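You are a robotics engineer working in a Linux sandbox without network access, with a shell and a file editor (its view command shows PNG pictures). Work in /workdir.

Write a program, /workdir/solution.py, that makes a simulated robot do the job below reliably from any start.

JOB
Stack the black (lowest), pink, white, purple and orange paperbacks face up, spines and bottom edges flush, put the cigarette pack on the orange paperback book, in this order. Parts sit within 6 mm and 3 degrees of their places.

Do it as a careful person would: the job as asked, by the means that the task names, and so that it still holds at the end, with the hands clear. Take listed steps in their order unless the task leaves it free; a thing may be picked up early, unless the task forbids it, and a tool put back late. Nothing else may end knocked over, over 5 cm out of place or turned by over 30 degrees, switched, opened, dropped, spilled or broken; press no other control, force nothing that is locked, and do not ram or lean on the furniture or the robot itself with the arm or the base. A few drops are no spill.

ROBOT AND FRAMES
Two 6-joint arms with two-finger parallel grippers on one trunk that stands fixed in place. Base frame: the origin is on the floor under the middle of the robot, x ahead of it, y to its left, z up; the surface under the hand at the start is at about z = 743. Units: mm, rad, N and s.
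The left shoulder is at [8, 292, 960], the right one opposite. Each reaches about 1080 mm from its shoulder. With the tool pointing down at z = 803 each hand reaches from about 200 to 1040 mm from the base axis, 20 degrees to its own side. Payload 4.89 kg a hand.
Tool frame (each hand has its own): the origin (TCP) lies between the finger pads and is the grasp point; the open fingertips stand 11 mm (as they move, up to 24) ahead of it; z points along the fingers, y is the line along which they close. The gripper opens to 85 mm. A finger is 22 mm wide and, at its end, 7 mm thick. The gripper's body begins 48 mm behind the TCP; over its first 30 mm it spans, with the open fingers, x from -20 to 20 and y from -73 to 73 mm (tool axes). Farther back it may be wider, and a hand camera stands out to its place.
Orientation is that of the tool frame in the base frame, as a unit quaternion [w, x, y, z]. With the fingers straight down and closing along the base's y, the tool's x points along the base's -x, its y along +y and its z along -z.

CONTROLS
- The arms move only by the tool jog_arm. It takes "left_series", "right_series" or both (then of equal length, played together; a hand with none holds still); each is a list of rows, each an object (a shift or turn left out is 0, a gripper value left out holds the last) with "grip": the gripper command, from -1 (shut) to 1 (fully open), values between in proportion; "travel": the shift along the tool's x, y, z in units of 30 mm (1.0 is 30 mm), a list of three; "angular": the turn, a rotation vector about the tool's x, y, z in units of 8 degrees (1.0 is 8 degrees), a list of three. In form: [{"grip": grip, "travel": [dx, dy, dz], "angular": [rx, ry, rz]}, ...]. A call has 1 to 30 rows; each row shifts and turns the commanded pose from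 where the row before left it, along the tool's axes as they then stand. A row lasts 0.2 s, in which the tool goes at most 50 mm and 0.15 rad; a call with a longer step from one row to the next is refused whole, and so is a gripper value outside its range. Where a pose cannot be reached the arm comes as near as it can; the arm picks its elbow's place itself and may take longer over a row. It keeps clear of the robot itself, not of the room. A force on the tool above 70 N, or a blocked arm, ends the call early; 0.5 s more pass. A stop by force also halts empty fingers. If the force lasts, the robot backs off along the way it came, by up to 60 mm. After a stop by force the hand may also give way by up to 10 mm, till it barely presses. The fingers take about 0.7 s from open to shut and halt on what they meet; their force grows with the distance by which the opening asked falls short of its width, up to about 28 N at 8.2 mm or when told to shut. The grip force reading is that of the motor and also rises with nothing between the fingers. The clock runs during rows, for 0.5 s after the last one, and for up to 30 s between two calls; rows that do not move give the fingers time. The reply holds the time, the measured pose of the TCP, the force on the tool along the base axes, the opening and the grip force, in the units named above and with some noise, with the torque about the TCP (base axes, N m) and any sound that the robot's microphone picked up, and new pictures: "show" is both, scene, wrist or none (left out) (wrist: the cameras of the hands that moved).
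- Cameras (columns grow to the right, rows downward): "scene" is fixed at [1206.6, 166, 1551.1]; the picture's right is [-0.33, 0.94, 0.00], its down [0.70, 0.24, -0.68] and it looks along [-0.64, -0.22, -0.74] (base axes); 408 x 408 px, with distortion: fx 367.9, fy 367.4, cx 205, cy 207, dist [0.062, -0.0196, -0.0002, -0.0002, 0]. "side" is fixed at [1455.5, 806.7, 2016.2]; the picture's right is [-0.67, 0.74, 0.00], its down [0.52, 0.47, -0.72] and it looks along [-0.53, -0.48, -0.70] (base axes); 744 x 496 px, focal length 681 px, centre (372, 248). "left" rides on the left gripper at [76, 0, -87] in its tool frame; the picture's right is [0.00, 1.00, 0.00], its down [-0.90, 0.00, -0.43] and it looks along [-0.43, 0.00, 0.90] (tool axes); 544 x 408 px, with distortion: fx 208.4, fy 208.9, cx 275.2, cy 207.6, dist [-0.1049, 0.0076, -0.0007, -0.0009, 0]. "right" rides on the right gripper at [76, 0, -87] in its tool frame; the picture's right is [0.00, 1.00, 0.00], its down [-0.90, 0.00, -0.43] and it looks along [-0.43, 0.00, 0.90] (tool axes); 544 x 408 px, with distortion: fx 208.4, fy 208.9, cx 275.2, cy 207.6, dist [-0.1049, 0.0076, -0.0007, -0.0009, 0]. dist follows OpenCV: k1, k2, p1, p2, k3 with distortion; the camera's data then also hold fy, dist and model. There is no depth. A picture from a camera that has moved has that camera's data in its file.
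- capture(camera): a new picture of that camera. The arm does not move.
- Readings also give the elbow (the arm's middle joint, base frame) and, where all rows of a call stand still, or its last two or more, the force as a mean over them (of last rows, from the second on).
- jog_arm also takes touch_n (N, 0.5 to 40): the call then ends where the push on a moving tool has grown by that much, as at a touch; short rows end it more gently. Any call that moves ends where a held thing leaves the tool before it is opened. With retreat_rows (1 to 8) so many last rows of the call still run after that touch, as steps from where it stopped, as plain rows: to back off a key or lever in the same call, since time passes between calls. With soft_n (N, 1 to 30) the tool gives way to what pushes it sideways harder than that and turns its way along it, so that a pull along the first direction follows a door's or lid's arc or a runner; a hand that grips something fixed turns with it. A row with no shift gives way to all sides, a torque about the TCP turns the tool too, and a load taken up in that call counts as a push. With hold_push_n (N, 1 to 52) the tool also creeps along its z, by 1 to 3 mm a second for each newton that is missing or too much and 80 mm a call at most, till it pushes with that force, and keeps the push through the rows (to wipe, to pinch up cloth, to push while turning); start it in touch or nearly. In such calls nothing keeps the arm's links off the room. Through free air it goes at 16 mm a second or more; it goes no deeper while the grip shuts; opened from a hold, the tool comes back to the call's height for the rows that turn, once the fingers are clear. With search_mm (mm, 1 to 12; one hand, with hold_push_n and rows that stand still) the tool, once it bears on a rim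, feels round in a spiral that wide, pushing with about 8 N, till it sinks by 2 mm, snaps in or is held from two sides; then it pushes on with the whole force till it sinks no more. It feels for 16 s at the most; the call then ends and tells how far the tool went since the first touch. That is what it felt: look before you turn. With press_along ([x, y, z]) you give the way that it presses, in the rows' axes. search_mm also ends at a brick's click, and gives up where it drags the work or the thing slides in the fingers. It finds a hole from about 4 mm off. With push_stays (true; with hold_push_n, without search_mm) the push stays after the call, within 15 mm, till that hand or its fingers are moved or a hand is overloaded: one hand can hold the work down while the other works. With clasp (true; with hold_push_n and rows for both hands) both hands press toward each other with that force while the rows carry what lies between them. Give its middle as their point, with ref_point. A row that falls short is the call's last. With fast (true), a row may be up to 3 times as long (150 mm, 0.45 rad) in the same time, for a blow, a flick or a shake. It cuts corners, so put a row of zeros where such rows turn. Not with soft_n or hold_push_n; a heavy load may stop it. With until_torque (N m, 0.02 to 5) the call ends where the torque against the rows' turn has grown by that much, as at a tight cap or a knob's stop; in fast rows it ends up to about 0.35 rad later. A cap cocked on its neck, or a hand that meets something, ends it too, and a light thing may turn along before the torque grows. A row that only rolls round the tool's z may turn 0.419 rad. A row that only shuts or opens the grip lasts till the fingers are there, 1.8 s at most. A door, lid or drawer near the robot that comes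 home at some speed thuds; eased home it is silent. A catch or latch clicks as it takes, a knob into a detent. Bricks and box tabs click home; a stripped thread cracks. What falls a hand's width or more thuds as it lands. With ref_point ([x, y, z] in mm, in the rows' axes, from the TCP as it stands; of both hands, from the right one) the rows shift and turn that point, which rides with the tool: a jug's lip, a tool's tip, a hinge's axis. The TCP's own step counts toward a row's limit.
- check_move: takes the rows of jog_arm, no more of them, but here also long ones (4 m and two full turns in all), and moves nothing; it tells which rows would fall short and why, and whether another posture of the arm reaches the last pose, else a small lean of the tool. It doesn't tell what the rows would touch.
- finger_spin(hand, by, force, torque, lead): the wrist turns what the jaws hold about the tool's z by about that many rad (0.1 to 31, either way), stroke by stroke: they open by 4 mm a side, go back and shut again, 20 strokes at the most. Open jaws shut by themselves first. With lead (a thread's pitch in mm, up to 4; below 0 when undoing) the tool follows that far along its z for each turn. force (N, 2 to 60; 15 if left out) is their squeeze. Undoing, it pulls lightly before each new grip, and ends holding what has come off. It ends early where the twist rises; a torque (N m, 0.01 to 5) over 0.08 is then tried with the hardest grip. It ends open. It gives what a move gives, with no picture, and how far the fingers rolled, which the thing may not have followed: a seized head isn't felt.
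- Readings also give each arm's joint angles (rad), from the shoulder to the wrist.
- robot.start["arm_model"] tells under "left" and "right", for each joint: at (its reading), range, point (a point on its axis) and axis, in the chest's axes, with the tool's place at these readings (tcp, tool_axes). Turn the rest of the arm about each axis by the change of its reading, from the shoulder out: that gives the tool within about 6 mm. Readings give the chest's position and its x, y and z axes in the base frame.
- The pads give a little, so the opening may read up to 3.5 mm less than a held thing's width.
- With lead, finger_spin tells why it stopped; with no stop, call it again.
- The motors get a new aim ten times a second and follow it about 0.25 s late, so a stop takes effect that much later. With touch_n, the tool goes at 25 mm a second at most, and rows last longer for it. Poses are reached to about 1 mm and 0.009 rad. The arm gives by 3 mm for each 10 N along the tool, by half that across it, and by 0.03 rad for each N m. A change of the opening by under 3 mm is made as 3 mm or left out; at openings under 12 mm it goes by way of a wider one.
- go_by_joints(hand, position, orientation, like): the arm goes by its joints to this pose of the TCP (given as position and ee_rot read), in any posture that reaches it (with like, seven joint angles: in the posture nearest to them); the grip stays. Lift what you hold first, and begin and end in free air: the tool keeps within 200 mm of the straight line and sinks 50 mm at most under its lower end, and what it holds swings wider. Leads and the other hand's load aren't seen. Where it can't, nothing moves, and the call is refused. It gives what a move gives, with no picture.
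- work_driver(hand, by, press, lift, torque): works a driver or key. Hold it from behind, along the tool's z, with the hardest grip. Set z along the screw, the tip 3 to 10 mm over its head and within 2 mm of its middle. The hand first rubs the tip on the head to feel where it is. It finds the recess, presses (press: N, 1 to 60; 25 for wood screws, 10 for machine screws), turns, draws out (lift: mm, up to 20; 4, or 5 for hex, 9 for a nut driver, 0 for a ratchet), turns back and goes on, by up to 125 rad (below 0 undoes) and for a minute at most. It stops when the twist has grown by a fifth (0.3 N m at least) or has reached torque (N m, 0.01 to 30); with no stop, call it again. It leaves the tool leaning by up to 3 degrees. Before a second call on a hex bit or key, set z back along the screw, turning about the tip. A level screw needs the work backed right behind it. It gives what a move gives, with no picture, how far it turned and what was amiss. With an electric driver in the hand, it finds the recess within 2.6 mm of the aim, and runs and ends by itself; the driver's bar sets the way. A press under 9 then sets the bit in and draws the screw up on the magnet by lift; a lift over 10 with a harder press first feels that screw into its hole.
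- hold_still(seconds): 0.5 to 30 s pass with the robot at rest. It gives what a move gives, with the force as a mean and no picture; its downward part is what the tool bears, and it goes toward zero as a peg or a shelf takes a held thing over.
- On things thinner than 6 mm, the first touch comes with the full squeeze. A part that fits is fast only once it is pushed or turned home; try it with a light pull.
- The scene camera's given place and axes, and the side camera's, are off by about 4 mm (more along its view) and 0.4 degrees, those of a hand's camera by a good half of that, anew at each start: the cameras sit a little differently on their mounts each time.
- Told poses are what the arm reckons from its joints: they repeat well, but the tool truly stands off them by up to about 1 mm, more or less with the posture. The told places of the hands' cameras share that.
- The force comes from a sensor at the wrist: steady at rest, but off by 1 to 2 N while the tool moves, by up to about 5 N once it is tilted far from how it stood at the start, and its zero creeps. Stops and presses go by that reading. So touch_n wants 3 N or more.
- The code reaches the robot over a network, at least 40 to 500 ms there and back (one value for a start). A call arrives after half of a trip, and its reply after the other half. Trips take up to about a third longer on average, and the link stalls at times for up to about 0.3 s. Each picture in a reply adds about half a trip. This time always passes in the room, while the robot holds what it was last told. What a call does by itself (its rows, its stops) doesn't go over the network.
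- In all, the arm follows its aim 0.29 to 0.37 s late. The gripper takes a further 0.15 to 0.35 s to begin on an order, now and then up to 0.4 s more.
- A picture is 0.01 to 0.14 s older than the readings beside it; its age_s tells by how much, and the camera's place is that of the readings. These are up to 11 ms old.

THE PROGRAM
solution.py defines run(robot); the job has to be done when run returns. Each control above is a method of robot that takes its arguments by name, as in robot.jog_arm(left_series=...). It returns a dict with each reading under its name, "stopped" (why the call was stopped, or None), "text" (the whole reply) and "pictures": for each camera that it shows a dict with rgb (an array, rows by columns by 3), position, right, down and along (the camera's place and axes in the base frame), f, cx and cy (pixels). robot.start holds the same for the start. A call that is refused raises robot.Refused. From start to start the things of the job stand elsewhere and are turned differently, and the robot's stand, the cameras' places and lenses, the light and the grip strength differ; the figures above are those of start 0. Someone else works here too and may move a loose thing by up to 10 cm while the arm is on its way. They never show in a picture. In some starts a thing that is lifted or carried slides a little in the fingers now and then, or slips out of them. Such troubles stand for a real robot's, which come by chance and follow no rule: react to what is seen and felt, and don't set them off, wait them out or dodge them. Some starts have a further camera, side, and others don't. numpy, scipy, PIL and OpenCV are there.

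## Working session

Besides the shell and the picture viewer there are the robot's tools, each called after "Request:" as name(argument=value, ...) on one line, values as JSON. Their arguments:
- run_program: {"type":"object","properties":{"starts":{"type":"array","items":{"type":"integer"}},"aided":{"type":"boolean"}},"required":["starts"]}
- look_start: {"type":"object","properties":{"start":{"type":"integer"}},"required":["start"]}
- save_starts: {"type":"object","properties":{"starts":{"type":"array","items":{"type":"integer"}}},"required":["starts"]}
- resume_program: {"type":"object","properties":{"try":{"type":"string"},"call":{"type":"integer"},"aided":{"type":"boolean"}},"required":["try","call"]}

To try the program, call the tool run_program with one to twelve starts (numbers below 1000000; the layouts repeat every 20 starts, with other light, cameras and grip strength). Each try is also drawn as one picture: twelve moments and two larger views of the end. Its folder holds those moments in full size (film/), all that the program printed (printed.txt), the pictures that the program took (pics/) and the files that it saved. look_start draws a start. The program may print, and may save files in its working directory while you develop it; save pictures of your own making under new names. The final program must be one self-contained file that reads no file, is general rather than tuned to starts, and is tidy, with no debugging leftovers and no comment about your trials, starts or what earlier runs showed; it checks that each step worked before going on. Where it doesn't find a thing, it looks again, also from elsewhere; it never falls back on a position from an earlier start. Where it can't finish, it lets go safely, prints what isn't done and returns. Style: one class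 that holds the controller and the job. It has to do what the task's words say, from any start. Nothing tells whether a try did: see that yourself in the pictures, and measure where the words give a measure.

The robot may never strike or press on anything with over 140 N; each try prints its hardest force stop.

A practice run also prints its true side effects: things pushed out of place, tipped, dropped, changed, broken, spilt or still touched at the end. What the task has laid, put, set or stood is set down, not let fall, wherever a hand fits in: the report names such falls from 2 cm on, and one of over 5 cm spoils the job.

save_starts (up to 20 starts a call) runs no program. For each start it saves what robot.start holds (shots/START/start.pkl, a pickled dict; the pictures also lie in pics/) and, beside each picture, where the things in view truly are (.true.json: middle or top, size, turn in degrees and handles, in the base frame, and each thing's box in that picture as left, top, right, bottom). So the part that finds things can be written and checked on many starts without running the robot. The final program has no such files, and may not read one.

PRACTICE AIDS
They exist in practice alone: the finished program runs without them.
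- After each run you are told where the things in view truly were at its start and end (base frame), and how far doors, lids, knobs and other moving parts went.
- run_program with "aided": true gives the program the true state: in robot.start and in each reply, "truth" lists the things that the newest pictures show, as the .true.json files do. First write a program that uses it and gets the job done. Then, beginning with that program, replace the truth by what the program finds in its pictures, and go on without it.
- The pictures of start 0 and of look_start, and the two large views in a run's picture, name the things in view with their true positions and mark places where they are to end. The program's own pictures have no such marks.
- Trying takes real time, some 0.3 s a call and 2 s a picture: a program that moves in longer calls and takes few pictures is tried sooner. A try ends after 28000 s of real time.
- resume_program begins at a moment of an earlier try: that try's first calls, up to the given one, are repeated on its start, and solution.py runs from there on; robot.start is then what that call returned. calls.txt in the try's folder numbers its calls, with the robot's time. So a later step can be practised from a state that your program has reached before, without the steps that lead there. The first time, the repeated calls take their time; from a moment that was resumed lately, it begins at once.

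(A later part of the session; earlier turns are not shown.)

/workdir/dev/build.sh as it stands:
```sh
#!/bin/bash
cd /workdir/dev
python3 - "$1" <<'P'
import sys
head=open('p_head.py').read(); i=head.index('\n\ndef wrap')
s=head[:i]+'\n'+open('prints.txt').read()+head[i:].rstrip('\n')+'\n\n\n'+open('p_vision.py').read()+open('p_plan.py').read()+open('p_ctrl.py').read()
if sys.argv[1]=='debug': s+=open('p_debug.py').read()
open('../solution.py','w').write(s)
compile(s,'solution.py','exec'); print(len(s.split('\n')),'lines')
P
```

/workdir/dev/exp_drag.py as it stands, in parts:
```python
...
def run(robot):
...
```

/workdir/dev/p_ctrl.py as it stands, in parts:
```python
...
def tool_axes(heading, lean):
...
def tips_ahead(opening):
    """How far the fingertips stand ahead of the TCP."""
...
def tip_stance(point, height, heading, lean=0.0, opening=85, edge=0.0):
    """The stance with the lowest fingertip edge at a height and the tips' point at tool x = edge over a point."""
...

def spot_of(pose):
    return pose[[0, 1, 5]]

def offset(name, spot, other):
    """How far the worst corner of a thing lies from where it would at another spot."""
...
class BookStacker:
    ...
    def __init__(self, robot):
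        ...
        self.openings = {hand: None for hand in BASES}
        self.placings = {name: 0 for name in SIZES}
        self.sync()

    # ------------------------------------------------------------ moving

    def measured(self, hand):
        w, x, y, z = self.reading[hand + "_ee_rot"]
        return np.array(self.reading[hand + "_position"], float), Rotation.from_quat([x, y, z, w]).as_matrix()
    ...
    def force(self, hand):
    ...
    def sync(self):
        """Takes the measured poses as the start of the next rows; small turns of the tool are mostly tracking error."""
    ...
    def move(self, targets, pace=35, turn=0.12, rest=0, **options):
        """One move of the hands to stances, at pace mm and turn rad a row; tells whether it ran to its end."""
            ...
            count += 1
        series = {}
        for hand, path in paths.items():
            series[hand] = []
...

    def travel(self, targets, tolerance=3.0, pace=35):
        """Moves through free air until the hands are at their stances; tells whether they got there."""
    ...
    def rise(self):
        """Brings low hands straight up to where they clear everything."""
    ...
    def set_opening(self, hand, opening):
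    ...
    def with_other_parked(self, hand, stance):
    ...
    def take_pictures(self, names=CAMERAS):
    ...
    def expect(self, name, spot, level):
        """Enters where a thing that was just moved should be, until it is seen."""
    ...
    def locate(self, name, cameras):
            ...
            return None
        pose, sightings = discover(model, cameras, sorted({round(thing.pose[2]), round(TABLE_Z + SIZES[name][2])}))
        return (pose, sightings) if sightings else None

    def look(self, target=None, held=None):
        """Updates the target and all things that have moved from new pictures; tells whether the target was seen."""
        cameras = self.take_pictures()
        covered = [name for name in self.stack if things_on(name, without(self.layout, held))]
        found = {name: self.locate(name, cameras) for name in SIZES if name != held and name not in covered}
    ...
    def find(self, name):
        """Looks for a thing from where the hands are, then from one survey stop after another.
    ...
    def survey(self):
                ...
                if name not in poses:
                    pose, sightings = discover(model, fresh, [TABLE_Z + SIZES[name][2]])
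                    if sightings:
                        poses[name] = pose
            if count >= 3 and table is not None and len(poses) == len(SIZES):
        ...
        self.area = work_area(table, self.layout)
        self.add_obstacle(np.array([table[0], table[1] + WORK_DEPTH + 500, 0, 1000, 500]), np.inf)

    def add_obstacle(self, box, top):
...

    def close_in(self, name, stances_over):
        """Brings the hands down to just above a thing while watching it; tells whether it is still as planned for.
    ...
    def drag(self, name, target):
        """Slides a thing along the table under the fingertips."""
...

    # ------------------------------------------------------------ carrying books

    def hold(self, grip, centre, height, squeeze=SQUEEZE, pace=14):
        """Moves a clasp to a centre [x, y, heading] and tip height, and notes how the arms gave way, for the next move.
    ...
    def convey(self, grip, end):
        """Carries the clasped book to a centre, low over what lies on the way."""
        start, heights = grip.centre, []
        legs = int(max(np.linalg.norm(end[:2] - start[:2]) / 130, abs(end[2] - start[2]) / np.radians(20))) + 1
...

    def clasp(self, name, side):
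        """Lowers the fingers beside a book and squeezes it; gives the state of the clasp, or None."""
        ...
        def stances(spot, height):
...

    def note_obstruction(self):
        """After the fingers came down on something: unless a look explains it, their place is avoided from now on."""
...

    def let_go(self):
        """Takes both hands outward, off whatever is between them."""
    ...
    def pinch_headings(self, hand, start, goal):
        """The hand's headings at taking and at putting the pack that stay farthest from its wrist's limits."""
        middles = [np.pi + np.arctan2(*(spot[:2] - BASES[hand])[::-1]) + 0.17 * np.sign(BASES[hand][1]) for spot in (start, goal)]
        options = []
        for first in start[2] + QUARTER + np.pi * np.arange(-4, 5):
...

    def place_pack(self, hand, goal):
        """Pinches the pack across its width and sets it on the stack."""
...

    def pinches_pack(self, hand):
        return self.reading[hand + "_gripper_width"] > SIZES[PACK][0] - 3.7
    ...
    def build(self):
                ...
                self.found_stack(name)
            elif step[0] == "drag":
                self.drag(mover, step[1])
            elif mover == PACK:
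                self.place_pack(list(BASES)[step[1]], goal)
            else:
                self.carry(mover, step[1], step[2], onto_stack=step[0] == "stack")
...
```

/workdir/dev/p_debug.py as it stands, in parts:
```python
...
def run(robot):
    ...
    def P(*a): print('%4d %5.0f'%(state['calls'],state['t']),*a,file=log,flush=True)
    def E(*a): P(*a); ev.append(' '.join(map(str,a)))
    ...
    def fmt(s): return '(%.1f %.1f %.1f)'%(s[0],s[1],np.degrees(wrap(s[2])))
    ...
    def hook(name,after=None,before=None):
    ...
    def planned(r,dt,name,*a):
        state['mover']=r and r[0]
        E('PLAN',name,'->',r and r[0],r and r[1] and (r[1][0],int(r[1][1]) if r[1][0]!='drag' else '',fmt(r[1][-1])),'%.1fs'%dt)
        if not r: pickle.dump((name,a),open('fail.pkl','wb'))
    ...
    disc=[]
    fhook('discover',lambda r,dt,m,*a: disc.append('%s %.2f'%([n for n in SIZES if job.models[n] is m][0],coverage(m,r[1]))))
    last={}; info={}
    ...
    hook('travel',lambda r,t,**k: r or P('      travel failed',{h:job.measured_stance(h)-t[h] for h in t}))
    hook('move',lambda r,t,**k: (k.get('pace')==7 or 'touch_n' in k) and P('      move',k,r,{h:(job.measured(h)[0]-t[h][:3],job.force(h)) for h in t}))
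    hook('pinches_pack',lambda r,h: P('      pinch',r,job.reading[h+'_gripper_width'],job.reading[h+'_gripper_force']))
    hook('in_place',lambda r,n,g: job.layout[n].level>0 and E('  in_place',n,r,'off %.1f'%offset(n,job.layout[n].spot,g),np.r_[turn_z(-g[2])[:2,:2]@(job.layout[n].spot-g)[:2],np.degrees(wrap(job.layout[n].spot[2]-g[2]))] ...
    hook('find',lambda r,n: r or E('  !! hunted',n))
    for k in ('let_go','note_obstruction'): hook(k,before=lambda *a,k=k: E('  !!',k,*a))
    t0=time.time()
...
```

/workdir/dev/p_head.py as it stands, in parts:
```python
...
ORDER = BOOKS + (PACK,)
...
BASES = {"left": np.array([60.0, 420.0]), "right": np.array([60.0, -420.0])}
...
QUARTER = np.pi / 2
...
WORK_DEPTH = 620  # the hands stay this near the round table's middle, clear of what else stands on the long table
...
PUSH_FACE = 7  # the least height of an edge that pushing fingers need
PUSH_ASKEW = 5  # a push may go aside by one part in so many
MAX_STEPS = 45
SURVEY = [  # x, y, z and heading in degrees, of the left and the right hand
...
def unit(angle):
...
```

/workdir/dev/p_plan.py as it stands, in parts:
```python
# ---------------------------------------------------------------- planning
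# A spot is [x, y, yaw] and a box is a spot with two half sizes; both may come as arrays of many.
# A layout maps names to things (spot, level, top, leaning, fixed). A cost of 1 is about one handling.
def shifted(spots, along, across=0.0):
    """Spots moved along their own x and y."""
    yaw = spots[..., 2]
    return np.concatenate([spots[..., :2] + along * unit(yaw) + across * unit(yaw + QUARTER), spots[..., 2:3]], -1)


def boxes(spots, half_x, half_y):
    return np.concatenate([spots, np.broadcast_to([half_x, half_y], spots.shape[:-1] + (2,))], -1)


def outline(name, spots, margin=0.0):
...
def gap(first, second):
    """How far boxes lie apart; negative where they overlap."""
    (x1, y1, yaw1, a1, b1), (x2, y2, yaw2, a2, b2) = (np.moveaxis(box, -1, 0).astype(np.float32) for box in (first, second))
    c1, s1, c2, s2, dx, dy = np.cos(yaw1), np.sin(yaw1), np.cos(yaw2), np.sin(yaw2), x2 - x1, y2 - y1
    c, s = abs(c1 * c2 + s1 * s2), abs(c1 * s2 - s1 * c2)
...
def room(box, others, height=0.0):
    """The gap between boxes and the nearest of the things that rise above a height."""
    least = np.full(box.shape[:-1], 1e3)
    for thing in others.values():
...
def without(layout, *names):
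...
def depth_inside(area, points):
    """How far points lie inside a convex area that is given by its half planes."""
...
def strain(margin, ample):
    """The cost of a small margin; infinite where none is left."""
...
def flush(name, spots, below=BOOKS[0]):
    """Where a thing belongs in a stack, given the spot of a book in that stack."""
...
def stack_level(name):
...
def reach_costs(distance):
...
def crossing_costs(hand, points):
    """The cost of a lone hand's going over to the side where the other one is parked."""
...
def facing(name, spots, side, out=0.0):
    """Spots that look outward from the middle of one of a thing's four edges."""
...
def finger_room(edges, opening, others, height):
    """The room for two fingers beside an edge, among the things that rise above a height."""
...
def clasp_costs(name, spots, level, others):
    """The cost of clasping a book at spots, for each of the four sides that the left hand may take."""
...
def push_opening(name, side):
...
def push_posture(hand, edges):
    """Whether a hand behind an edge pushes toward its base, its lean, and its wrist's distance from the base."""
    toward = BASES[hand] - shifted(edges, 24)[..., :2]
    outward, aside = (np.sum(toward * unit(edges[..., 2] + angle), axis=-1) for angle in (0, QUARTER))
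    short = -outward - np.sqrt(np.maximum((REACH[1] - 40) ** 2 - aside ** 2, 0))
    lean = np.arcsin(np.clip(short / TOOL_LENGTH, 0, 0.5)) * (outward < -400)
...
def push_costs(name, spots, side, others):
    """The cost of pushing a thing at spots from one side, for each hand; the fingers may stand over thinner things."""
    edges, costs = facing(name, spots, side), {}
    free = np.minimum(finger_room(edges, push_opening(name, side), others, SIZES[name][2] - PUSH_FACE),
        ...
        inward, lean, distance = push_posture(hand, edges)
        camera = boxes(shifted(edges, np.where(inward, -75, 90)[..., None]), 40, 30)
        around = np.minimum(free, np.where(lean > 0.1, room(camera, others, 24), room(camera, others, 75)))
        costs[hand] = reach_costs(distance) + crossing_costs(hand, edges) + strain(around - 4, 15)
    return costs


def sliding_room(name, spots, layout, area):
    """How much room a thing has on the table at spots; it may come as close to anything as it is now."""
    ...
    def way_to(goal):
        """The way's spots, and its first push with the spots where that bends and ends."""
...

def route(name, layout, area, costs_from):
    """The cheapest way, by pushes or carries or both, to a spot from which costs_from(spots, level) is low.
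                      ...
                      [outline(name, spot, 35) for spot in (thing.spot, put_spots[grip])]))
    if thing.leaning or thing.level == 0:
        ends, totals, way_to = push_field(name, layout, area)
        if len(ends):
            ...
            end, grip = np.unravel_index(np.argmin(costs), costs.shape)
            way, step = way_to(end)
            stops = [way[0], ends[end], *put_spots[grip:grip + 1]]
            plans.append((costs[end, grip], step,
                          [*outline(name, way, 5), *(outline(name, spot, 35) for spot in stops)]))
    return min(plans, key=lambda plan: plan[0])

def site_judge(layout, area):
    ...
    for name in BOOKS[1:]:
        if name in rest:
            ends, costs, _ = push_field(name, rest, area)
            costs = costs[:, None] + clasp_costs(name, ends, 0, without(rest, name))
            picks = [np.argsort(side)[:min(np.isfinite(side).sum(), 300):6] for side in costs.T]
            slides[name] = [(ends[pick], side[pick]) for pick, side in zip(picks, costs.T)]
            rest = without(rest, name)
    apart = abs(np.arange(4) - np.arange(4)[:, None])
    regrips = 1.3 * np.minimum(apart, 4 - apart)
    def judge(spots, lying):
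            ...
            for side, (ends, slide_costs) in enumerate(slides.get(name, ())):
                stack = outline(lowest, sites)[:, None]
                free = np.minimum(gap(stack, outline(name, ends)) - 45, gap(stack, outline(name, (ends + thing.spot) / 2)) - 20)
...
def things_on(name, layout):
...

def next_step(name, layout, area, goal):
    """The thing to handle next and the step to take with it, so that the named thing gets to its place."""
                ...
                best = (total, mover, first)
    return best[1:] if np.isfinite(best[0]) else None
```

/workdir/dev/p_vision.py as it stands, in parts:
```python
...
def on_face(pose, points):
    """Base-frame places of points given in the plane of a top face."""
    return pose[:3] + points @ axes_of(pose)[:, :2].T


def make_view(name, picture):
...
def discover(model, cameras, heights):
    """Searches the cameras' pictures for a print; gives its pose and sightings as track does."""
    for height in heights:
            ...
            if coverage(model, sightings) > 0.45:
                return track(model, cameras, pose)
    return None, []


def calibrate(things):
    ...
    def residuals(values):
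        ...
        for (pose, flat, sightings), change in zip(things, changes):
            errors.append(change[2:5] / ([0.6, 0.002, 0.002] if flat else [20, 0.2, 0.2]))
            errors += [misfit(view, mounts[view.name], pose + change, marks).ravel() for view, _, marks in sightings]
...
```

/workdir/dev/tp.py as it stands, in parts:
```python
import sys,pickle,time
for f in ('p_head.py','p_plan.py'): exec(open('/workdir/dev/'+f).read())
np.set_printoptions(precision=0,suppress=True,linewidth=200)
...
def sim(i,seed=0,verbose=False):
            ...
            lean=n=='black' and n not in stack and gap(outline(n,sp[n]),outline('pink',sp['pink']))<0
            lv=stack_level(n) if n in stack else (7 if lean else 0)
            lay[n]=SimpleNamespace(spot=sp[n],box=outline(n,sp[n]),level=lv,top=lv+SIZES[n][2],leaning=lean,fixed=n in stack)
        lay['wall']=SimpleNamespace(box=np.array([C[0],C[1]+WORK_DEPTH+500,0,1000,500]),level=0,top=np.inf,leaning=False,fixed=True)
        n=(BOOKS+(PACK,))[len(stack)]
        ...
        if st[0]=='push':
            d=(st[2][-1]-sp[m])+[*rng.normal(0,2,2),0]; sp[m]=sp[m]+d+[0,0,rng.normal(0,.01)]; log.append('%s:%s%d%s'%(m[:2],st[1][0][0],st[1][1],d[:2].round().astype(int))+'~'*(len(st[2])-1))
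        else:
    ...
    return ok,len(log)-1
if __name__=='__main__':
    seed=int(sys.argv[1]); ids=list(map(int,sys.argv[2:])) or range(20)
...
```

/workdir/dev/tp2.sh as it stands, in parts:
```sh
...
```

```bash
cd /workdir/dev && python3 - <<'E'
s=open('p_plan.py').read()
a=s.index('def sliding_room'); b=s.index('def route(')
s=s[:a]+'''def push_ways(spots, side):
    """The spots that a thing passes when it is pushed from one side, by starting spot, shape of the push and length."""
    aside, curvature = np.transpose(PUSH_SHAPES)[..., None]
    turn = curvature * PUSH_LENGTHS
    chord = PUSH_LENGTHS * np.sinc(turn / (2 * np.pi))
    starts = spots[:, None, None]
    heading = starts[..., 2] + (side + 2) * QUARTER + aside + turn / 2
    return starts + np.concatenate([chord[..., None] * unit(heading), turn[..., None] + 0 * starts[..., 2:]], -1)


def sliding_room(name, spots, layout, area, at_first):
    """How much room a thing has on the table at spots; at first it may be as close to anything as it is now."""
    now = layout[name]
    spare = depth_inside(area, spots[..., :2]) - min(60, depth_inside(area, now.spot[:2]) - 4)
    for thing in without(layout, name).values():
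        least, present = 18 if thing.fixed else 6, gap(now.box, thing.box)
        if at_first:
            least = present - 40 if now.leaning and present < -2 and not thing.fixed else min(least, present - 2)
        spare = np.minimum(spare, gap(outline(name, spots), thing.box) - least)
    return spare


def cheapest_apart(spots, costs, cell):
    """Picks the cheapest of the spots in each cell of a grid."""
    order = np.argsort(costs)
    cells = np.floor(spots[order] / [cell, cell, cell / 110]).astype(int) @ [1000000, 1000, 1]
    return order[np.unique(cells, return_index=True)[1]]


def push_field(name, layout, area):
    """Where up to three pushes take a thing: the spots, their costs, and a function for the pushes to one of them."""
    others, rounds = without(layout, name), []
    starts, totals = layout[name].spot[None], np.zeros(1)
    origins = np.array([-1])
    found = np.zeros((0, 9))  # x, y, yaw, cost, row of the start, hand, side, shape, length
    for depth in range(3):
        known = len(found)
        for side in range(4):
            usable = np.isfinite(push_costs(name, starts, side, others)).any(axis=-1)
            ways = push_ways(starts[usable], side)
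            costs = push_costs(name, ways, side, others) + strain(sliding_room(name, ways, layout, area, depth == 0), 15)[..., None]
            costs = np.maximum.accumulate(costs, axis=2)
            hands = costs.argmin(axis=-1)
            costs = costs.min(axis=-1) + totals[usable, None, None] + 1 + PUSH_LENGTHS / 500 + abs(ways[..., 2] - ways[..., :1, 2]) / 5
            landed = room(outline(name, ways), others) > (14 if layout[name].leaning else 8)
            start, shape, length = at = np.nonzero(np.isfinite(costs) & landed & (PUSH_LENGTHS > 0))
            rows = [ways[at], costs[at], origins[usable][start], hands[at], np.full(len(start), side), shape, length]
            found = np.vstack([found, np.column_stack(rows)])
        origins = cheapest_apart(found[:, :3], found[:, 3], 40)
        origins = origins[origins >= known]
        origins = origins[np.argsort(found[origins, 3] + np.linalg.norm(found[origins, :2] - HANDY, axis=1) / 150)[:80]]
        starts, totals = found[origins, :3], found[origins, 3]
    ends = cheapest_apart(found[:, :3], found[:, 3], 14)

    def pushes_to(end):
        pushes, row = [], ends[end]
        while row >= 0:
            row, hand, side, shape, length = found[row, 4:].astype(int)
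            start = found[row, :3] if row >= 0 else layout[name].spot
            pushes.insert(0, ("push", (list(BASES)[hand], side), push_ways(start[None], side)[0, shape, :length + 1]))
        return pushes

    return found[ends, :3], found[ends, 3], pushes_to


'''+s[b:]
s=s.replace("    others, rounds = without(layout, name), []\n","    others = without(layout, name)\n")
s=s.replace("edges, costs = facing(name, spots, side), {}","edges, costs = facing(name, spots, side), []")
s=s.replace('''        costs[hand] = reach_costs(distance) + crossing_costs(hand, edges) + strain(around - 4, 15)
    return costs
''','''        costs.append(reach_costs(distance) + crossing_costs(hand, edges) + strain(around - 4, 15))
    return np.stack(costs, -1)
''')
s=s.replace("ends, totals, way_to = push_field","ends, totals, pushes_to = push_field")
s=s.replace('''            way, step = way_to(end)
            stops = [way[0], ends[end], *put_spots[grip:grip + 1]]
            plans.append((costs[end, grip], step,
                          [*outline(name, way, 5), *(outline(name, spot, 35) for spot in stops)]))
''','''            pushes = pushes_to(end)
            needed = [outline(name, spot, 35) for spot in (ends[end], *put_spots[grip:grip + 1])]
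            for _, (_, side), way in pushes:
                needed += [*outline(name, way, 5), boxes(facing(name, way[0], side, 14), 20, 60)]
            plans.append((costs[end, grip], pushes[0], needed))
''')
open('p_plan.py','w').write(s)
h=open('p_head.py').read().replace("PUSH_ASKEW = 5  # a push may go aside by one part in so many\n",
"""PUSH_SHAPES = [(0, 0), (0.2, 0), (-0.2, 0), (0, 0.0025), (0, -0.0025), (-0.2, 0.004), (0.2, -0.004)]  # slant, turn a mm
PUSH_LENGTHS = np.arange(0, 320, 15)
HANDY = np.array([620, 0])  # where both hands work with ease
"""); open('p_head.py','w').write(h)
t=open('tp.py').read()
t=t.replace("d[:2].round().astype(int))+'~'*(len(st[2])-1))","np.r_[d[:2],np.degrees(d[2])].round().astype(int)))")
open('tp.py','w').write(t)
E
bash tp2.sh 0
```

```text
0 0 OK 9 42s/13s pa:C1[460 -20] bl:r1[263 161  45] bl:r2[-141  158    0] site[ 749 -114  144] pi:S3(-31>-35) wh:r0[ 40 -19   0] wh:S3(-14>-35) pu:S0(2>54) or:S0(-22>54) pa:S1[ 775 -103]
1 0 OK 10 46s/14s bl:r1[127  41  31] bl:r3[-45 -40  14] bl:r1[29 56  9] site[ 689 -227  157] pi:S3(-26>-22) wh:S3(-19>-22) pu:C2(5>-29) pu:S3(60>-22) or:l2[  -3 -133  -31] or:S3(62>-22) pa:S1[ 712 -210]
2 0 OK 11 43s/12s bl:r1[157  80  41] bl:r3[-47 -77  21] bl:r1[ 19 105  24] site[ 858 -134  194] pi:S3(-22>14) wh:S3(-14>14) pu:C0(-12>29) pu:S3(-60>14) or:l2[-51 -54   0] or:S3(36>14) pa:C0[760  60] pa:S1[ 866 -108]
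3 0 OK 7 32s/13s bl:r1[231  78  58] bl:r2[-85  28   0] site[ 764 -138  150] pi:S3(-39>-29) wh:S3(-29>-29) pu:S0(0>60) or:S3(-54>-29) pa:S0[ 789 -124]
4 0 OK 11 36s/14s bl:r1[272 113  72] bl:r2[-98  33  24] site[ 769 -238  185] pi:S3(-42>4) wh:r0[ 38 -25  10] wh:S3(-13>4) pu:l0[-90   4 -21] pu:C2(63>-45) pu:S3(44>4) or:l0[ -27 -171   41] or:S3(-67>4) pa:S1[ 781 -213]
5 0 OK 9 47s/15s bl:r1[172  37  41] pi:C3(-36>-14) bl:r2[-186  128    0] site[ 677 -128  135] pi:S3(-14>-44) wh:S3(-27>-44) pu:S0(-14>45) or:l0[-31 -87   0] or:S0(-7>45) pa:S1[ 705 -121]
6 0 OK 16 67s/16s pu:l3[-89   8 -13] bl:r1[161 -16 -38] pi:C3(-37>0) bl:r3[-144   74   38] site[ 770 -170   92] wh:l2[-13   2   0] wh:l3[ -56 -139   34] pi:C3(0>-60) pi:S0(29>1) wh:C3(6>-45) wh:S0(45>1) pu:S0(-11>1) or:l1[   2 -163   38] or:l0[-90 -56  24] or:S0(-34>1) pa:l0[-177 -113    0] pa:S1[ 795 -183]
7 0 OK 10 41s/16s bl:r1[190   9  45] bl:r2[-45  39   0] site[ 802 -189  127] pi:C3(-47>-45) pi:S0(45>37) wh:S0(67>37) pu:S0(4>37) or:l2[-106 -110    0] or:C3(34>-45) or:S0(45>37) pa:S1[ 830 -186]
8 0 OK 10 44s/18s bl:r1[134  91  38] bl:r2[-38  22  10] site[ 763 -172  166] pi:S3(-13>-14) wh:S3(-22>-14) pu:C0(-3>29) pu:S3(-60>-14) or:l3[ -8 -61  -9] or:S3(-9>-14) pa:C0[780  40] pa:S1[ 783 -153]
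9 0 OK 12 56s/15s pa:C0[840 220] bl:r1[162  72  41] pi:r3[ -35 -127   19] bl:r2[-180  179    0] site[ 765 -113  146] pi:r2[-72  17   0] pi:S3(-5>-34) wh:S3(-31>-34) pu:S0(12>55) or:l0[ 69 -27   0] or:l3[-12 -57   0] or:S3(-12>-34) pa:S0[ 790 -102]
9 9.5
10 0 OK 10 54s/17s bl:r1[134   4  31] pi:C3(-42>-14) bl:r2[-107  126   24] site[ 633 -213  143] pi:S3(-14>-36) wh:S3(-26>-36) pu:C1(-6>45) pu:S0(-45>53) or:l2[  -6 -119  -28] or:S3(62>-36) pa:S1[ 658 -202]
10 10.8
11 0 OK 13 48s/16s pa:C1[440  60] bl:r1[244 168  72] bl:r2[-88  17  21] site[ 820 -182  193] pi:S3(-29>13) wh:r0[ 41 -15   6] wh:S3(-17>13) pu:S3(36>13) or:l0[-46 -38   0] or:l2[54 28 14] or:l0[-35 -25  10] or:C0(-36>29) or:S3(-60>13) pa:S1[ 829 -156]
12 0 OK 11 54s/16s pa:C1[540 -40] bl:r1[233 166   0] bl:r2[-129  165   30] site[761 -26 144] pi:S3(-16>-35) wh:r0[133 -67   0] wh:S3(-16>-35) pu:S0(-12>54) or:l2[131 -71   0] or:C1(-16>59) or:S0(-30>54) pa:S0[787 -15]
13 0 FAIL 3 93s/36s wh:r2[-44  40   0] pu:l1[ 11  73 -11] pa:l2[-42  97   0] FAIL black
14 0 OK 11 43s/17s bl:r1[235 157  69] bl:r2[-103   16   24] site[ 812 -216  194] pi:S3(-29>14) wh:S3(-19>14) pu:C1(4>45) pu:C0(-45>45) pu:S3(-45>14) or:l1[58 -7 14] or:S3(-78>14) pa:l3[-72   9   0] pa:S1[ 820 -189]
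15 0 OK 15 93s/17s bl:r1[165  63  41] pi:r2[-38  22  -6] pa:l3[-33  30   0] bl:r2[-71  30   0] bl:r3[ -74 -150    0] bl:r1[ 83 199  52] site[ 878 -124  194] pi:r2[-12  10   2] pi:S3(-32>14) wh:S3(-24>14) pu:C2(2>-29) pu:S3(60>14) or:l3[ -6 -47   0] or:S3(-8>14) pa:C0[780  40] pa:S1[887 -97]
16 0 OK 11 68s/17s bl:r1[161  21  38] bl:r2[-15  25   7] bl:r1[24 23  0] bl:C0(44>29) site[719  20 120] pi:S3(-39>-60) wh:S0(49>29) pu:S0(-17>29) or:l1[-45  -6   6] or:C1(-77>45) or:S0(-45>29) pa:S1[747  19]
17 0 OK 9 35s/15s bl:r1[214  86  55] bl:r2[-64  38  17] site[ 744 -191  169] pi:S3(-34>-11) wh:S3(-21>-11) pu:C0(4>29) pu:S3(-60>-11) or:C2(-2>-29) or:S3(60>-11) pa:S1[ 763 -170]
18 0 OK 8 33s/14s bl:r1[149  69  24] bl:C0(37>-30) site[780 -20  60] pi:C3(-26>-60) pi:S0(29>-30) wh:S0(67>-30) pu:S0(-9>-30) or:S1(-67>59) pa:S0[794 -45]
19 0 OK 7 25s/14s bl:r1[168  60  26] site[ 751 -180  123] pi:S0(57>33) wh:S0(73>33) pu:S0(12>33) or:l0[-22 -89  13] or:S0(-6>33) pa:S1[ 779 -179]
```

```bash
cd /workdir/dev && cat > df2.py <<'E'
exec(open('tp.py').read().replace("if __name__=='__main__':","if 0:"))
n,lay,area=pickle.load(open(sys.argv[1],'rb'))
im=draw(lay,area); P=lambda p:np.int32(np.stack([p[...,0]-350,550-p[...,1]],-1))
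who=sys.argv[2] if len(sys.argv)>2 else n
ends,tot,to=push_field(who,lay,area)
for e,t in zip(ends,tot): cv2.circle(im,tuple(map(int,P(e))),1,(0,0,255) if t<2.2 else (255,0,0),-1)
cv2.imwrite('m.png',im[150:]); print(len(ends))
goal=flush(n,lay['black'].spot)
for bl in [()]+[*combinations([k for k in ORDER if k!=n],1)]:
    c,st,_=goal_route(n,without(lay,*bl),area,goal); print(bl,c,st and (st[0],st[1],st[2][-1]))
for k in things_on('pink',lay): print(park_route(k,lay,area,[outline('pink',lay['pink'].spot,30)])[:1])
E
python3 df2.py /tmp/fail_13_0.pkl
```

```text
307
() inf None
('pink',) 5.3352513003458775 ('push', ('right', np.int64(2)), array([ 728., -127.,    3.]))
('white',) inf None
('purple',) inf None
('orange',) inf None
('pack',) inf None
(inf,)
```

View /workdir/dev/m.png

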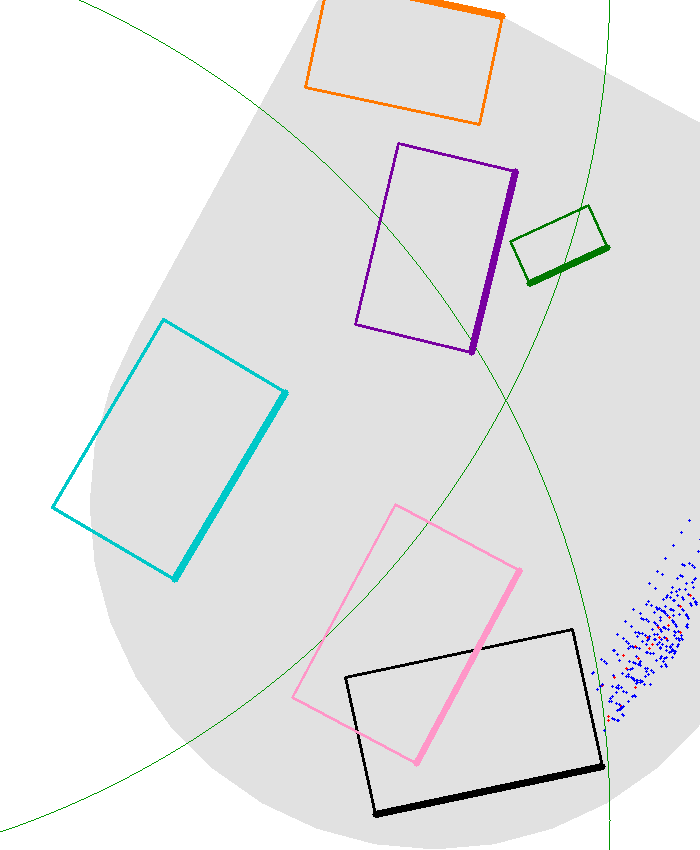

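```bash
cd /workdir/dev && python3 - <<'E'
s=open('p_plan.py').read()
a=s.index('def sliding_room'); b=s.index('def cheapest_apart')
s=s[:a]+'''def sliding_room(name, spots, layout, area, ride):
    """How much room a thing has on the table at spots.

    In a first push it may stay as close to anything as it is now, and ride so much farther onto what it lies on.
    """
    now = layout[name]
    spare = depth_inside(area, spots[..., :2]) - min(60, depth_inside(area, now.spot[:2]) - 4)
    for thing in without(layout, name).values():
        least, present = 18 if thing.fixed else 6, gap(now.box, thing.box)
        if ride:
            lies_on = now.level > thing.level and present < -2 and not thing.fixed
            least = present - ride if lies_on else min(least, present - 2)
        spare = np.minimum(spare, gap(outline(name, spots), thing.box) - least)
    return spare


'''+s[b:]
s=s.replace('''def push_field(name, layout, area):
    """Where up to three pushes take a thing: the spots, their costs, and a function for the pushes to one of them."""
''','''def push_field(name, layout, area, must_land=True):
    """Where up to three pushes take a thing: the spots, their costs, and a function for the pushes to one of them.

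    Where it need not land on the table, there is a single push.
    """
''')
s=s.replace("    for depth in range(3):\n        known","    for ride in (40, 0, 0) if must_land else (300,):\n        known")
s=s.replace("            costs = push_costs(name, ways, side, others) + strain(sliding_room(name, ways, layout, area, depth == 0), 15)[..., None]\n            costs = np.maximum.accumulate(costs, axis=2)\n",
"            tight = strain(sliding_room(name, ways, layout, area, ride), 15)\n            costs = np.maximum.accumulate(push_costs(name, ways, side, others) + tight[..., None], axis=2)\n")
s=s.replace('''            landed = room(outline(name, ways), others) > (14 if layout[name].leaning else 8)
''','''            landed = (room(outline(name, ways), others) > (14 if layout[name].level else 8)) | (not must_land)
''')
s=s.replace("    if thing.leaning or thing.level == 0:","    if thing.leaning or thing.level < 25:")
s=s.replace('''    return best[1:] if np.isfinite(best[0]) else None''','''    return best[1:] if np.isfinite(best[0]) else bring_nearer(layout, area)''')
s=s.replace('''def next_step(''','''def bring_nearer(layout, area):
    """For when no whole way is seen: the first loose thing that can be pushed toward the hands, and that push."""
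    for name in ORDER:
        if not (layout[name].fixed or things_on(name, layout)):
            ends, costs, pushes_to = push_field(name, layout, area, must_land=not layout[name].level)
            gains = np.linalg.norm(layout[name].spot[:2] - HANDY) - np.linalg.norm(ends[:, :2] - HANDY, axis=1)
            if np.any(gains > 50 * costs):
                return name, pushes_to(np.argmax(gains - 50 * costs))[0]
    return None


def next_step(''')
open('p_plan.py','w').write(s)
t=open('tp.py').read()
t=t.replace("            lv=stack_level(n) if n in stack else (7 if lean else 0)\n","            lv=stack_level(n) if n in stack else (7 if lean else 0)\n            if lean and gap(boxes(sp[n],0,0),outline('pink',sp['pink']))<-25: lean,lv=False,9\n")
open('tp.py','w').write(t)
E
OMP_NUM_THREADS=1 python3 tp.py 0 13 & OMP_NUM_THREADS=1 python3 -c "
import cProfile,pstats,sys
sys.argv=['tp.py','0','19']
cProfile.run(open('tp.py').read(),'/tmp/prof'); pstats.Stats('/tmp/prof').sort_stats('cumtime').print_stats(16)" | tail -24; wait
```

```text
         3316566 function calls (3300044 primitive calls) in 32.550 seconds

   Ordered by: cumulative time
   List reduced from 2468 to 16 due to restriction <16>

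   ncalls  tottime  percall  cumtime  percall filename:lineno(function)
    519/1    0.025    0.000   32.552   32.552 {built-in method builtins.exec}
        1    0.002    0.002   31.410   31.410 <string>:5(sim)
        8    0.001    0.000   31.402    3.925 <string>:362(next_step)
       13    0.008    0.001   31.400    2.415 <string>:316(goal_route)
       37    0.413    0.011   17.886    0.483 <string>:200(push_field)
        7    0.015    0.002   15.890    2.270 <string>:278(site_judge)
       13    0.018    0.001   15.357    1.181 <string>:239(route)
      190    0.151    0.001   11.804    0.062 <string>:105(clasp_costs)
      888    0.223    0.000   11.690    0.013 <string>:154(push_costs)
    31489    7.873    0.000   11.277    0.000 <string>:27(gap)
    12840    0.608    0.000   10.055    0.001 <string>:37(room)
    16446    2.352    0.000    9.339    0.001 <string>:8(shifted)
     2408    0.043    0.000    9.099    0.004 <string>:98(finger_room)
     7224    0.037    0.000    9.057    0.001 <string>:101(<genexpr>)
    36905    6.615    0.000    7.865    0.000 <string>:62(unit)
       62    0.000    0.000    4.745    0.077 <string>:129(grip_costs)


13 0 OK 14 181s/44s wh:r2[-44  40   0] pu:l1[ 11  73 -11] pa:l2[-42  97   0] bl:r2[-140  225   39] wh:r1[ 45 141   0] bl:r2[-25  17   4] bl:l3[-21 -19   0] site[637 -98 145] pi:r3[-29 -69 -17] pi:S0(45>54) wh:S3(-31>-35) pu:S3(-13>-35) or:l2[ -66 -165  -41] or:S3(36>-35) pa:S0[663 -87]
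1 14.0
```

```bash
cd /workdir/dev && python3 - <<'E'
s=open('p_plan.py').read()
s=s.replace('''    yaw = spots[..., 2]
    return np.concatenate([spots[..., :2] + along * unit(yaw) + across * unit(yaw + QUARTER), spots[..., 2:3]], -1)
''','''    x, y, yaw = np.moveaxis(spots, -1, 0)
    c, s = np.cos(yaw, dtype=np.float32), np.sin(yaw, dtype=np.float32)
    return np.stack([x + along * c - across * s, y + along * s + across * c, yaw], -1)
''')
s=s.replace('''    return np.concatenate([spots, np.broadcast_to([half_x, half_y], spots.shape[:-1] + (2,))], -1)
''','''    return np.array(np.broadcast_arrays(*np.moveaxis(spots, -1, 0), half_x, half_y), np.float32)
''')
s=s.replace('''    (x1, y1, yaw1, a1, b1), (x2, y2, yaw2, a2, b2) = (np.moveaxis(box, -1, 0).astype(np.float32) for box in (first, second))
''','''    (x1, y1, yaw1, a1, b1), (x2, y2, yaw2, a2, b2) = first, second
''')
s=s.replace("least = np.full(box.shape[:-1], 1e3)","least = np.full(box.shape[1:], 1e3, np.float32)")
s=s.replace("np.where(inward, -75, 90)[..., None]","np.where(inward, -75, 90)")
s=s.replace("needed += [*outline(name, way, 5), boxes(","needed += [*outline(name, way[::2], 6).T, boxes(")
s=s.replace("stack = outline(lowest, sites)[:, None]","stack = outline(lowest, sites[:, None])")
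s=s.replace('''    outward, aside = (np.sum(toward * unit(edges[..., 2] + angle), axis=-1) for angle in (0, QUARTER))
''','''    outward, aside = np.moveaxis(shifted(edges * [0, 0, -1], toward[..., 0], toward[..., 1]), -1, 0)[:2]
''')
s=s.replace("# A spot is [x, y, yaw] and a box is a spot with two half sizes; both may come as arrays of many.","# A spot is [x, y, yaw]; arrays of many have these last. A box is a spot and two half sizes; arrays have these first.")
open('p_plan.py','w').write(s)
t=open('tp.py').read()
t=t.replace("box=np.array([C[0],C[1]+WORK_DEPTH+500,0,1000,500])","box=boxes(np.array([C[0],C[1]+WORK_DEPTH+500,0]),1000,500)")
open('tp.py','w').write(t)
E
OMP_NUM_THREADS=1 python3 -c "
import cProfile,pstats,sys
sys.argv=['tp.py','0','19']
cProfile.run(open('tp.py').read(),'/tmp/prof'); pstats.Stats('/tmp/prof').sort_stats('tottime').print_stats(10)" | tail -22
```

```text
19 0 OK 7 21s/14s bl:r1[168  60  26] site[ 751 -180  123] pi:S0(57>33) wh:S0(73>33) pu:S0(12>33) or:l0[-22 -89  13] or:S0(-6>33) pa:S1[ 779 -179]
1 7.0
Sun Dec 27 16:46:48 2026    /tmp/prof

         2423668 function calls (2407146 primitive calls) in 22.793 seconds

   Ordered by: internal time
   List reduced from 2462 to 10 due to restriction <10>

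   ncalls  tottime  percall  cumtime  percall filename:lineno(function)
    31489    6.104    0.000    6.613    0.000 <string>:28(gap)
    18222    2.303    0.000    3.938    0.000 <string>:8(shifted)
      916    0.939    0.001    1.344    0.001 <string>:51(depth_inside)
     1776    0.897    0.001    1.835    0.001 <string>:146(push_posture)
     4009    0.829    0.000    0.829    0.000 {method 'reduce' of 'numpy.ufunc' objects}
      148    0.704    0.005    1.324    0.009 <string>:194(cheapest_apart)
   107635    0.681    0.000    0.681    0.000 {built-in method numpy.array}
    10026    0.584    0.000    0.875    0.000 <string>:65(strain)
```

```bash
cd /workdir/dev && python3 - <<'E'
s=open('p_plan.py').read()
s=s.replace('''        if name in rest:
            ends, costs, _ = push_field(name, rest, area)
            costs = costs[:, None] + clasp_costs(name, ends, 0, without(rest, name))
            picks = [np.argsort(side)[:min(np.isfinite(side).sum(), 300):6] for side in costs.T]
            slides[name] = [(ends[pick], side[pick]) for pick, side in zip(picks, costs.T)]
            rest = without(rest, name)
''','''        if name in rest and np.isinf(clasp_costs(name, rest[name].spot, 0, without(rest, name))).all():
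            ends, costs, _ = push_field(name, rest, area)
            costs = costs[:, None] + clasp_costs(name, ends, 0, without(rest, name))
            picks = [np.argsort(side)[:min(np.isfinite(side).sum(), 240):8] for side in costs.T]
            slides[name] = [(ends[pick], side[pick]) for pick, side in zip(picks, costs.T)]
        rest = without(rest, name)
''')
open('p_plan.py','w').write(s)

v=open('p_vision.py').read()
v=v.replace('''    """Searches the cameras' pictures for a print; gives its pose and sightings as track does."""''','''    """Searches the cameras' pictures for a print; gives its pose as the first camera that finds it tells, or None."""''')
v=v.replace('''                return track(model, cameras, pose)
    return None, []
''','''                return pose
    return None
''')
v=v.replace("errors.append(change[2:5] / ([0.6, 0.002, 0.002] if flat else [20, 0.2, 0.2]))","errors.append(change / ([50, 50, 0.6, 0.002, 0.002, 0.5] if flat else [50, 50, 20, 0.2, 0.2, 0.5]))")
open('p_vision.py','w').write(v)

c=open('p_ctrl.py').read()
c=c.replace('''        pose, sightings = discover(model, cameras, sorted({round(thing.pose[2]), round(TABLE_Z + SIZES[name][2])}))
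        return (pose, sightings) if sightings else None
''','''        pose = discover(model, cameras, sorted({round(thing.pose[2]), round(TABLE_Z + SIZES[name][2])}))
        pose, sightings = (None, []) if pose is None else track(model, cameras, pose)
        return (pose, sightings) if sightings else None
''')
c=c.replace('''                    pose, sightings = discover(model, fresh, [TABLE_Z + SIZES[name][2]])
                    if sightings:
''','''                    pose = discover(model, fresh, [TABLE_Z + SIZES[name][2]])
                    if pose is not None:
''')
c=c.replace("covered = [name for name in self.stack if things_on(name, without(self.layout, held))]","covered = [name for name in self.stack if things_on(name, without(self.layout, held, PACK))]")
c=c.replace("self.add_obstacle(np.array([table[0], table[1] + WORK_DEPTH + 500, 0, 1000, 500]), np.inf)","self.add_obstacle(boxes(np.array([table[0], table[1] + WORK_DEPTH + 500, 0]), 1000, 500), np.inf)")
c=c.replace("        self.placings = {name: 0 for name in SIZES}\n","        self.placings = {name: 0 for name in SIZES}\n        self.doubted = None\n")
a=c.index('    def close_in('); b=c.index('    # ------------------------------------------------------------ carrying books')
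c=c[:a]+'''    def hover(self, name, stances_over):
        """Brings the hands over a thing and looks at it; tells whether it is still as planned for.

        stances_over(spot, height) gives the hands' stances with the fingertips at a height.
        """
        planned, stack = self.layout[name], list(self.stack)
        self.rise()
        self.travel(stances_over(planned.spot, HOVER + planned.level / 2), tolerance=10)
        if not self.find(name):
            return False
        seen = self.layout[name]
        return (offset(name, seen.spot, planned.spot) < 9 and abs(seen.level - planned.level) < 4
                and seen.leaning == planned.leaning and self.stack == stack)

    def close_in(self, name, stances_over):
        """Hovers, then goes down to just above the thing for a last look, which may put the step off once."""
        if not self.hover(name, stances_over):
            return False
        seen, model = self.layout[name], self.models[name]
        self.travel(stances_over(seen.spot, max(seen.top, 21) + 24), tolerance=1.0, pace=25)
        pose, sightings = track(model, self.take_pictures(BASES), seen.pose)
        unmoved = coverage(model, sightings) > 0.15 and offset(name, spot_of(pose), seen.spot) < 4
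        self.doubted = None if unmoved or self.doubted == name else name
        return self.doubted is None

    def descend(self, targets):
        """Lowers the fingers beside a thing, feeling their way; tells whether nothing was in it.

        Unless a new look explains what they came down on, its place is avoided from then on.
        """
        self.sync()
        if self.move({hand: stance + [0, 0, 1.5, 0, 0] for hand, stance in targets.items()}, pace=5, touch_n=5):
            self.travel(targets, tolerance=0.8, pace=4)
            return True
        hand, before = max(targets, key=lambda hand: self.force(hand)[2]), dict(self.layout)
        position, axes = self.measured(hand)
        tips = position + axes[:, 2] * tips_ahead(self.openings[hand])
        fingers = boxes(np.array([*tips[:2], self.stances[hand][3]]), 5, self.openings[hand] / 2 + 7)
        self.rise()
        self.look()
        if all(offset(name, before[name].spot, self.layout[name].spot) < 3 for name in SIZES):
            self.add_obstacle(fingers, max(tips[2] - TABLE_Z, 15))
        return False

    # ------------------------------------------------------------ pushing

    def push(self, name, hand, side, way):
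        """Slides a thing along a way of spots, with the fingers of one hand behind an edge."""
        thing, opening, edges = self.layout[name], push_opening(name, side), facing(name, way, side)
        beneath = [other.top for key, other in without(self.layout, name).items()
                   if other.top <= SIZES[name][2] - PUSH_FACE and finger_room(edges, opening, {key: other}, 0).min() < 10]
        height = max(beneath, default=0) + 2.5
        inward, leans, _ = push_posture(hand, edges)
        lean = leans.max() * inward[0]
        middle = easy_heading(hand, edges[0])
        first = middle + wrap(edges[0, 2] + np.pi * inward[0] - middle)

        def stance(spot, tips, back=FINGER_GAP):
            point = facing(name, spot, side, back + (thing.top - height) * np.tan(lean))
            edge = FINGER / 2 if inward[0] else -FINGER / 2
            return tip_stance(point, tips, first + wrap(spot[2] - way[0, 2]), lean, opening, edge)

        self.set_opening(hand, opening)
        if not self.hover(name, lambda spot, tips: self.with_other_parked(hand, stance(spot, tips))):
            return
        spots = way + np.outer(np.linspace(1, 0, len(way)), turned_short(self.layout[name].spot - way[0]))
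        self.travel({hand: stance(spots[0], max(thing.top, 21) + 24)}, tolerance=1.5, pace=25)
        if not self.descend({hand: stance(spots[0], height)}):
            return
        self.sync()
        if self.follow({hand: [stance(spot, height, 0) for spot in spots]}, touch_n=12):
            self.expect(name, spots[-1], 0)
        self.sync()
        backward = unit(self.stances[hand][3] + np.pi * inward[0])
        self.move({hand: self.stances[hand] + [*(8 * backward), 1, 0, 0]}, pace=4)
        self.rise()
        self.find(name)

'''+c[b:]

# move / follow
a=c.index("        series = {}\n        for hand, path in paths.items():"); b=c.index("    def travel(")
c=c[:a]+'''        return self.follow({hand: path[1:] for hand, path in paths.items()}, rest, **options)

    def follow(self, paths, rest=0, **options):
        """Takes the hands through stances, one a row; tells whether they ran to the end."""
        series = {}
        for hand, path in paths.items():
            rows = []
            for stance in path:
                (position, axes), self.aims[hand] = self.aims[hand], (stance[:3], tool_axes(*stance[3:]))
                turn = Rotation.from_matrix(axes.T @ self.aims[hand][1]).as_rotvec(degrees=True)
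                rows.append({"travel": (axes.T @ (stance[:3] - position) / 30).tolist(), "angular": (turn / 8).tolist()})
            series[hand + "_series"] = rows + [{}] * rest
            self.stances[hand] = path[-1].copy()
        for first in range(0, len(rows) + rest, 30):
            self.reading = self.robot.jog_arm(**{key: rows[first:first + 30] for key, rows in series.items()}, **options)
            if self.reading["stopped"]:
                self.sync()
                return False
        return True

'''+c[b:]

c=c.replace('''def spot_of(pose):''','''def easy_heading(hand, point):
    """The heading at a point that leaves the wrist the most room to turn either way."""
    outward = point[:2] - BASES[hand]
    return np.pi + np.arctan2(outward[1], outward[0]) + 0.17 * np.sign(BASES[hand][1])


def turned_short(change):
    return np.array([change[0], change[1], wrap(change[2])])


def carrying_way(start, end, half_x, half_y, others):
    """The stops (centre, tip height) of a straight way for a load of half sizes, low over what lies beneath."""
    legs = int(max(np.linalg.norm(end[:2] - start[:2]) / 130, abs(end[2] - start[2]) / np.radians(20))) + 1
    heights = []
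    for leg in range(legs):
        swept = boxes(start + np.outer((leg + np.linspace(0, 1, 6)) / legs, end - start), half_x, half_y)
        tops = [thing.top for thing in others.values() if np.isfinite(thing.top) and gap(swept, thing.box).min() < 25]
        heights.append(max(tops + [21]) + 11)
    return [(start + (end - start) * leg / legs, max(heights[max(leg - 1, 0):leg + 1])) for leg in range(legs + 1)]


def spot_of(pose):''')
a=c.index("        start, heights = grip.centre, []"); b=c.index("    def clasp(")
c=c[:a]+'''        (start, height), *stops = carrying_way(grip.centre, end, grip.half + FINGER, grip.across,
                                               without(self.layout, grip.name))
        if grip.height < height - 2:
            self.hold(grip, start, height, pace=8)
        for centre, height in stops if (start != end).any() else ():
            self.hold(grip, centre, height)

'''+c[b:]
c=c.replace('''        self.sync()
        if not self.move(stances(thing.spot, height + 1.5), pace=5, touch_n=5):
            self.note_obstruction()
            return None
        self.travel(stances(thing.spot, height), tolerance=0.8, pace=4)
''','''        if not self.descend(stances(thing.spot, height)):
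            return None
''')
a=c.index("    def note_obstruction("); b=c.index("    def let_go(")
c=c[:a]+c[b:]
c=c.replace('''        middles = [np.pi + np.arctan2(*(spot[:2] - BASES[hand])[::-1]) + 0.17 * np.sign(BASES[hand][1]) for spot in (start, goal)]
''','''        middles = [easy_heading(hand, spot) for spot in (start, goal)]
''')
a=c.index("    def place_pack("); b=c.index("    def pinches_pack(")
c=c[:a]+'''    def carry_pack(self, hand, goal, onto_stack):
        """Pinches the pack across its width and sets it on the table or on the stack."""
        planned, width, level = self.layout[PACK].spot, SIZES[PACK][0], stack_level(PACK) * onto_stack
        first, second = self.pinch_headings(hand, planned, goal)
        goal = shifted(np.array([*shifted(goal, 0, -PACK_LEAD)[:2], planned[2] + second - first]), 0, PACK_LEAD)

        def centre(spot):
            return np.array([*shifted(spot, 0, PACK_GRASP)[:2], first + wrap(spot[2] - planned[2])])

        def stance(middle, height):
            return tip_stance(middle, height, middle[2], opening=width)

        self.set_opening(hand, PACK_OPENING)
        if not self.close_in(PACK, lambda spot, height: self.with_other_parked(hand, stance(centre(spot), height))):
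            return
        pack, end = self.layout[PACK], np.array([*centre(goal)[:2], second])
        if not self.descend({hand: stance(centre(pack.spot), pack.level + 3)}):
            return
        self.set_opening(hand, width - 4)
        for middle, height in carrying_way(centre(pack.spot), end, 50, 50, without(self.layout, PACK)):
            if self.pinches_pack(hand):
                self.move({hand: stance(middle, height + 3)}, pace=20)
        if self.pinches_pack(hand):
            self.travel({hand: stance(end, level + 12)}, tolerance=1.0, pace=5)
            self.sync()
            self.move({hand: stance(end, level + 2)}, pace=1.5, touch_n=3)
            self.expect(PACK, goal, level)
            self.placings[PACK] += onto_stack
        self.set_opening(hand, PACK_OPENING)
        self.rise()
        self.travel({hand: stance(self.stances[hand][[0, 1, 3]], HOVER + level / 2)}, tolerance=10)
        self.find(PACK)

'''+c[b:]
c=c.replace('''            elif step[0] == "drag":
                self.drag(mover, step[1])
            elif mover == PACK:
                self.place_pack(list(BASES)[step[1]], goal)
''','''            elif step[0] == "push":
                self.push(mover, *step[1], step[2])
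            elif mover == PACK:
                self.carry_pack(list(BASES)[step[1]], step[2], onto_stack=step[0] == "stack")
''')
open('p_ctrl.py','w').write(c)

d=open('p_debug.py').read()
d=d.replace("(r[1][0],int(r[1][1]) if r[1][0]!='drag' else '',fmt(r[1][-1]))","(r[1][0],str(r[1][1]),fmt(r[1][2] if r[1][0]!='push' else r[1][2][-1]))")
d=d.replace("disc.append('%s %.2f'%([n for n in SIZES if job.models[n] is m][0],coverage(m,r[1])))","disc.append('%s %d'%([n for n in SIZES if job.models[n] is m][0],r is not None))")
d=d.replace("    hook('move',lambda r,t,**k: (k.get('pace')==7 or 'touch_n' in k) and P('      move',k,r,{h:(job.measured(h)[0]-t[h][:3],job.force(h)) for h in t}))",
"    hook('follow',lambda r,t,*a,**k: 'touch_n' in k and (P if r or k['touch_n']==3 else E)('      follow',r,k,{h:(job.measured(h)[0]-t[h][-1][:3],job.force(h),np.degrees(t[h][-1][3:])) for h in t}))\n    hook('hover',lambda r,n,*a: r or E('   hover',r,n))")
d=d.replace("for k in ('let_go','note_obstruction'):","for k in ('let_go',):")
d=d.replace("    hook('find',","    hook('add_obstacle',lambda r,b,t: np.isfinite(t) and E('  !! obstacle',b,t))\n    hook('find',")
open('p_debug.py','w').write(d)
E
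./build.sh debug; grep -n "\.box\b" p_ctrl.py | head -20; python3 -m pyflakes ../solution.py 2>&1 | head
```

```text
1465 lines
60:        tops = [thing.top for thing in others.values() if np.isfinite(thing.top) and gap(swept, thing.box).min() < 25]
187:                   if other in SIZES and level > thing.level + 2 and gap(outline(name, spot), thing.box) < 4]
188:        support = max([thing.top for thing in beneath if gap(boxes(spot, 0, 0), thing.box) < -3], default=0)
python3.13: No module named pyflakes
```

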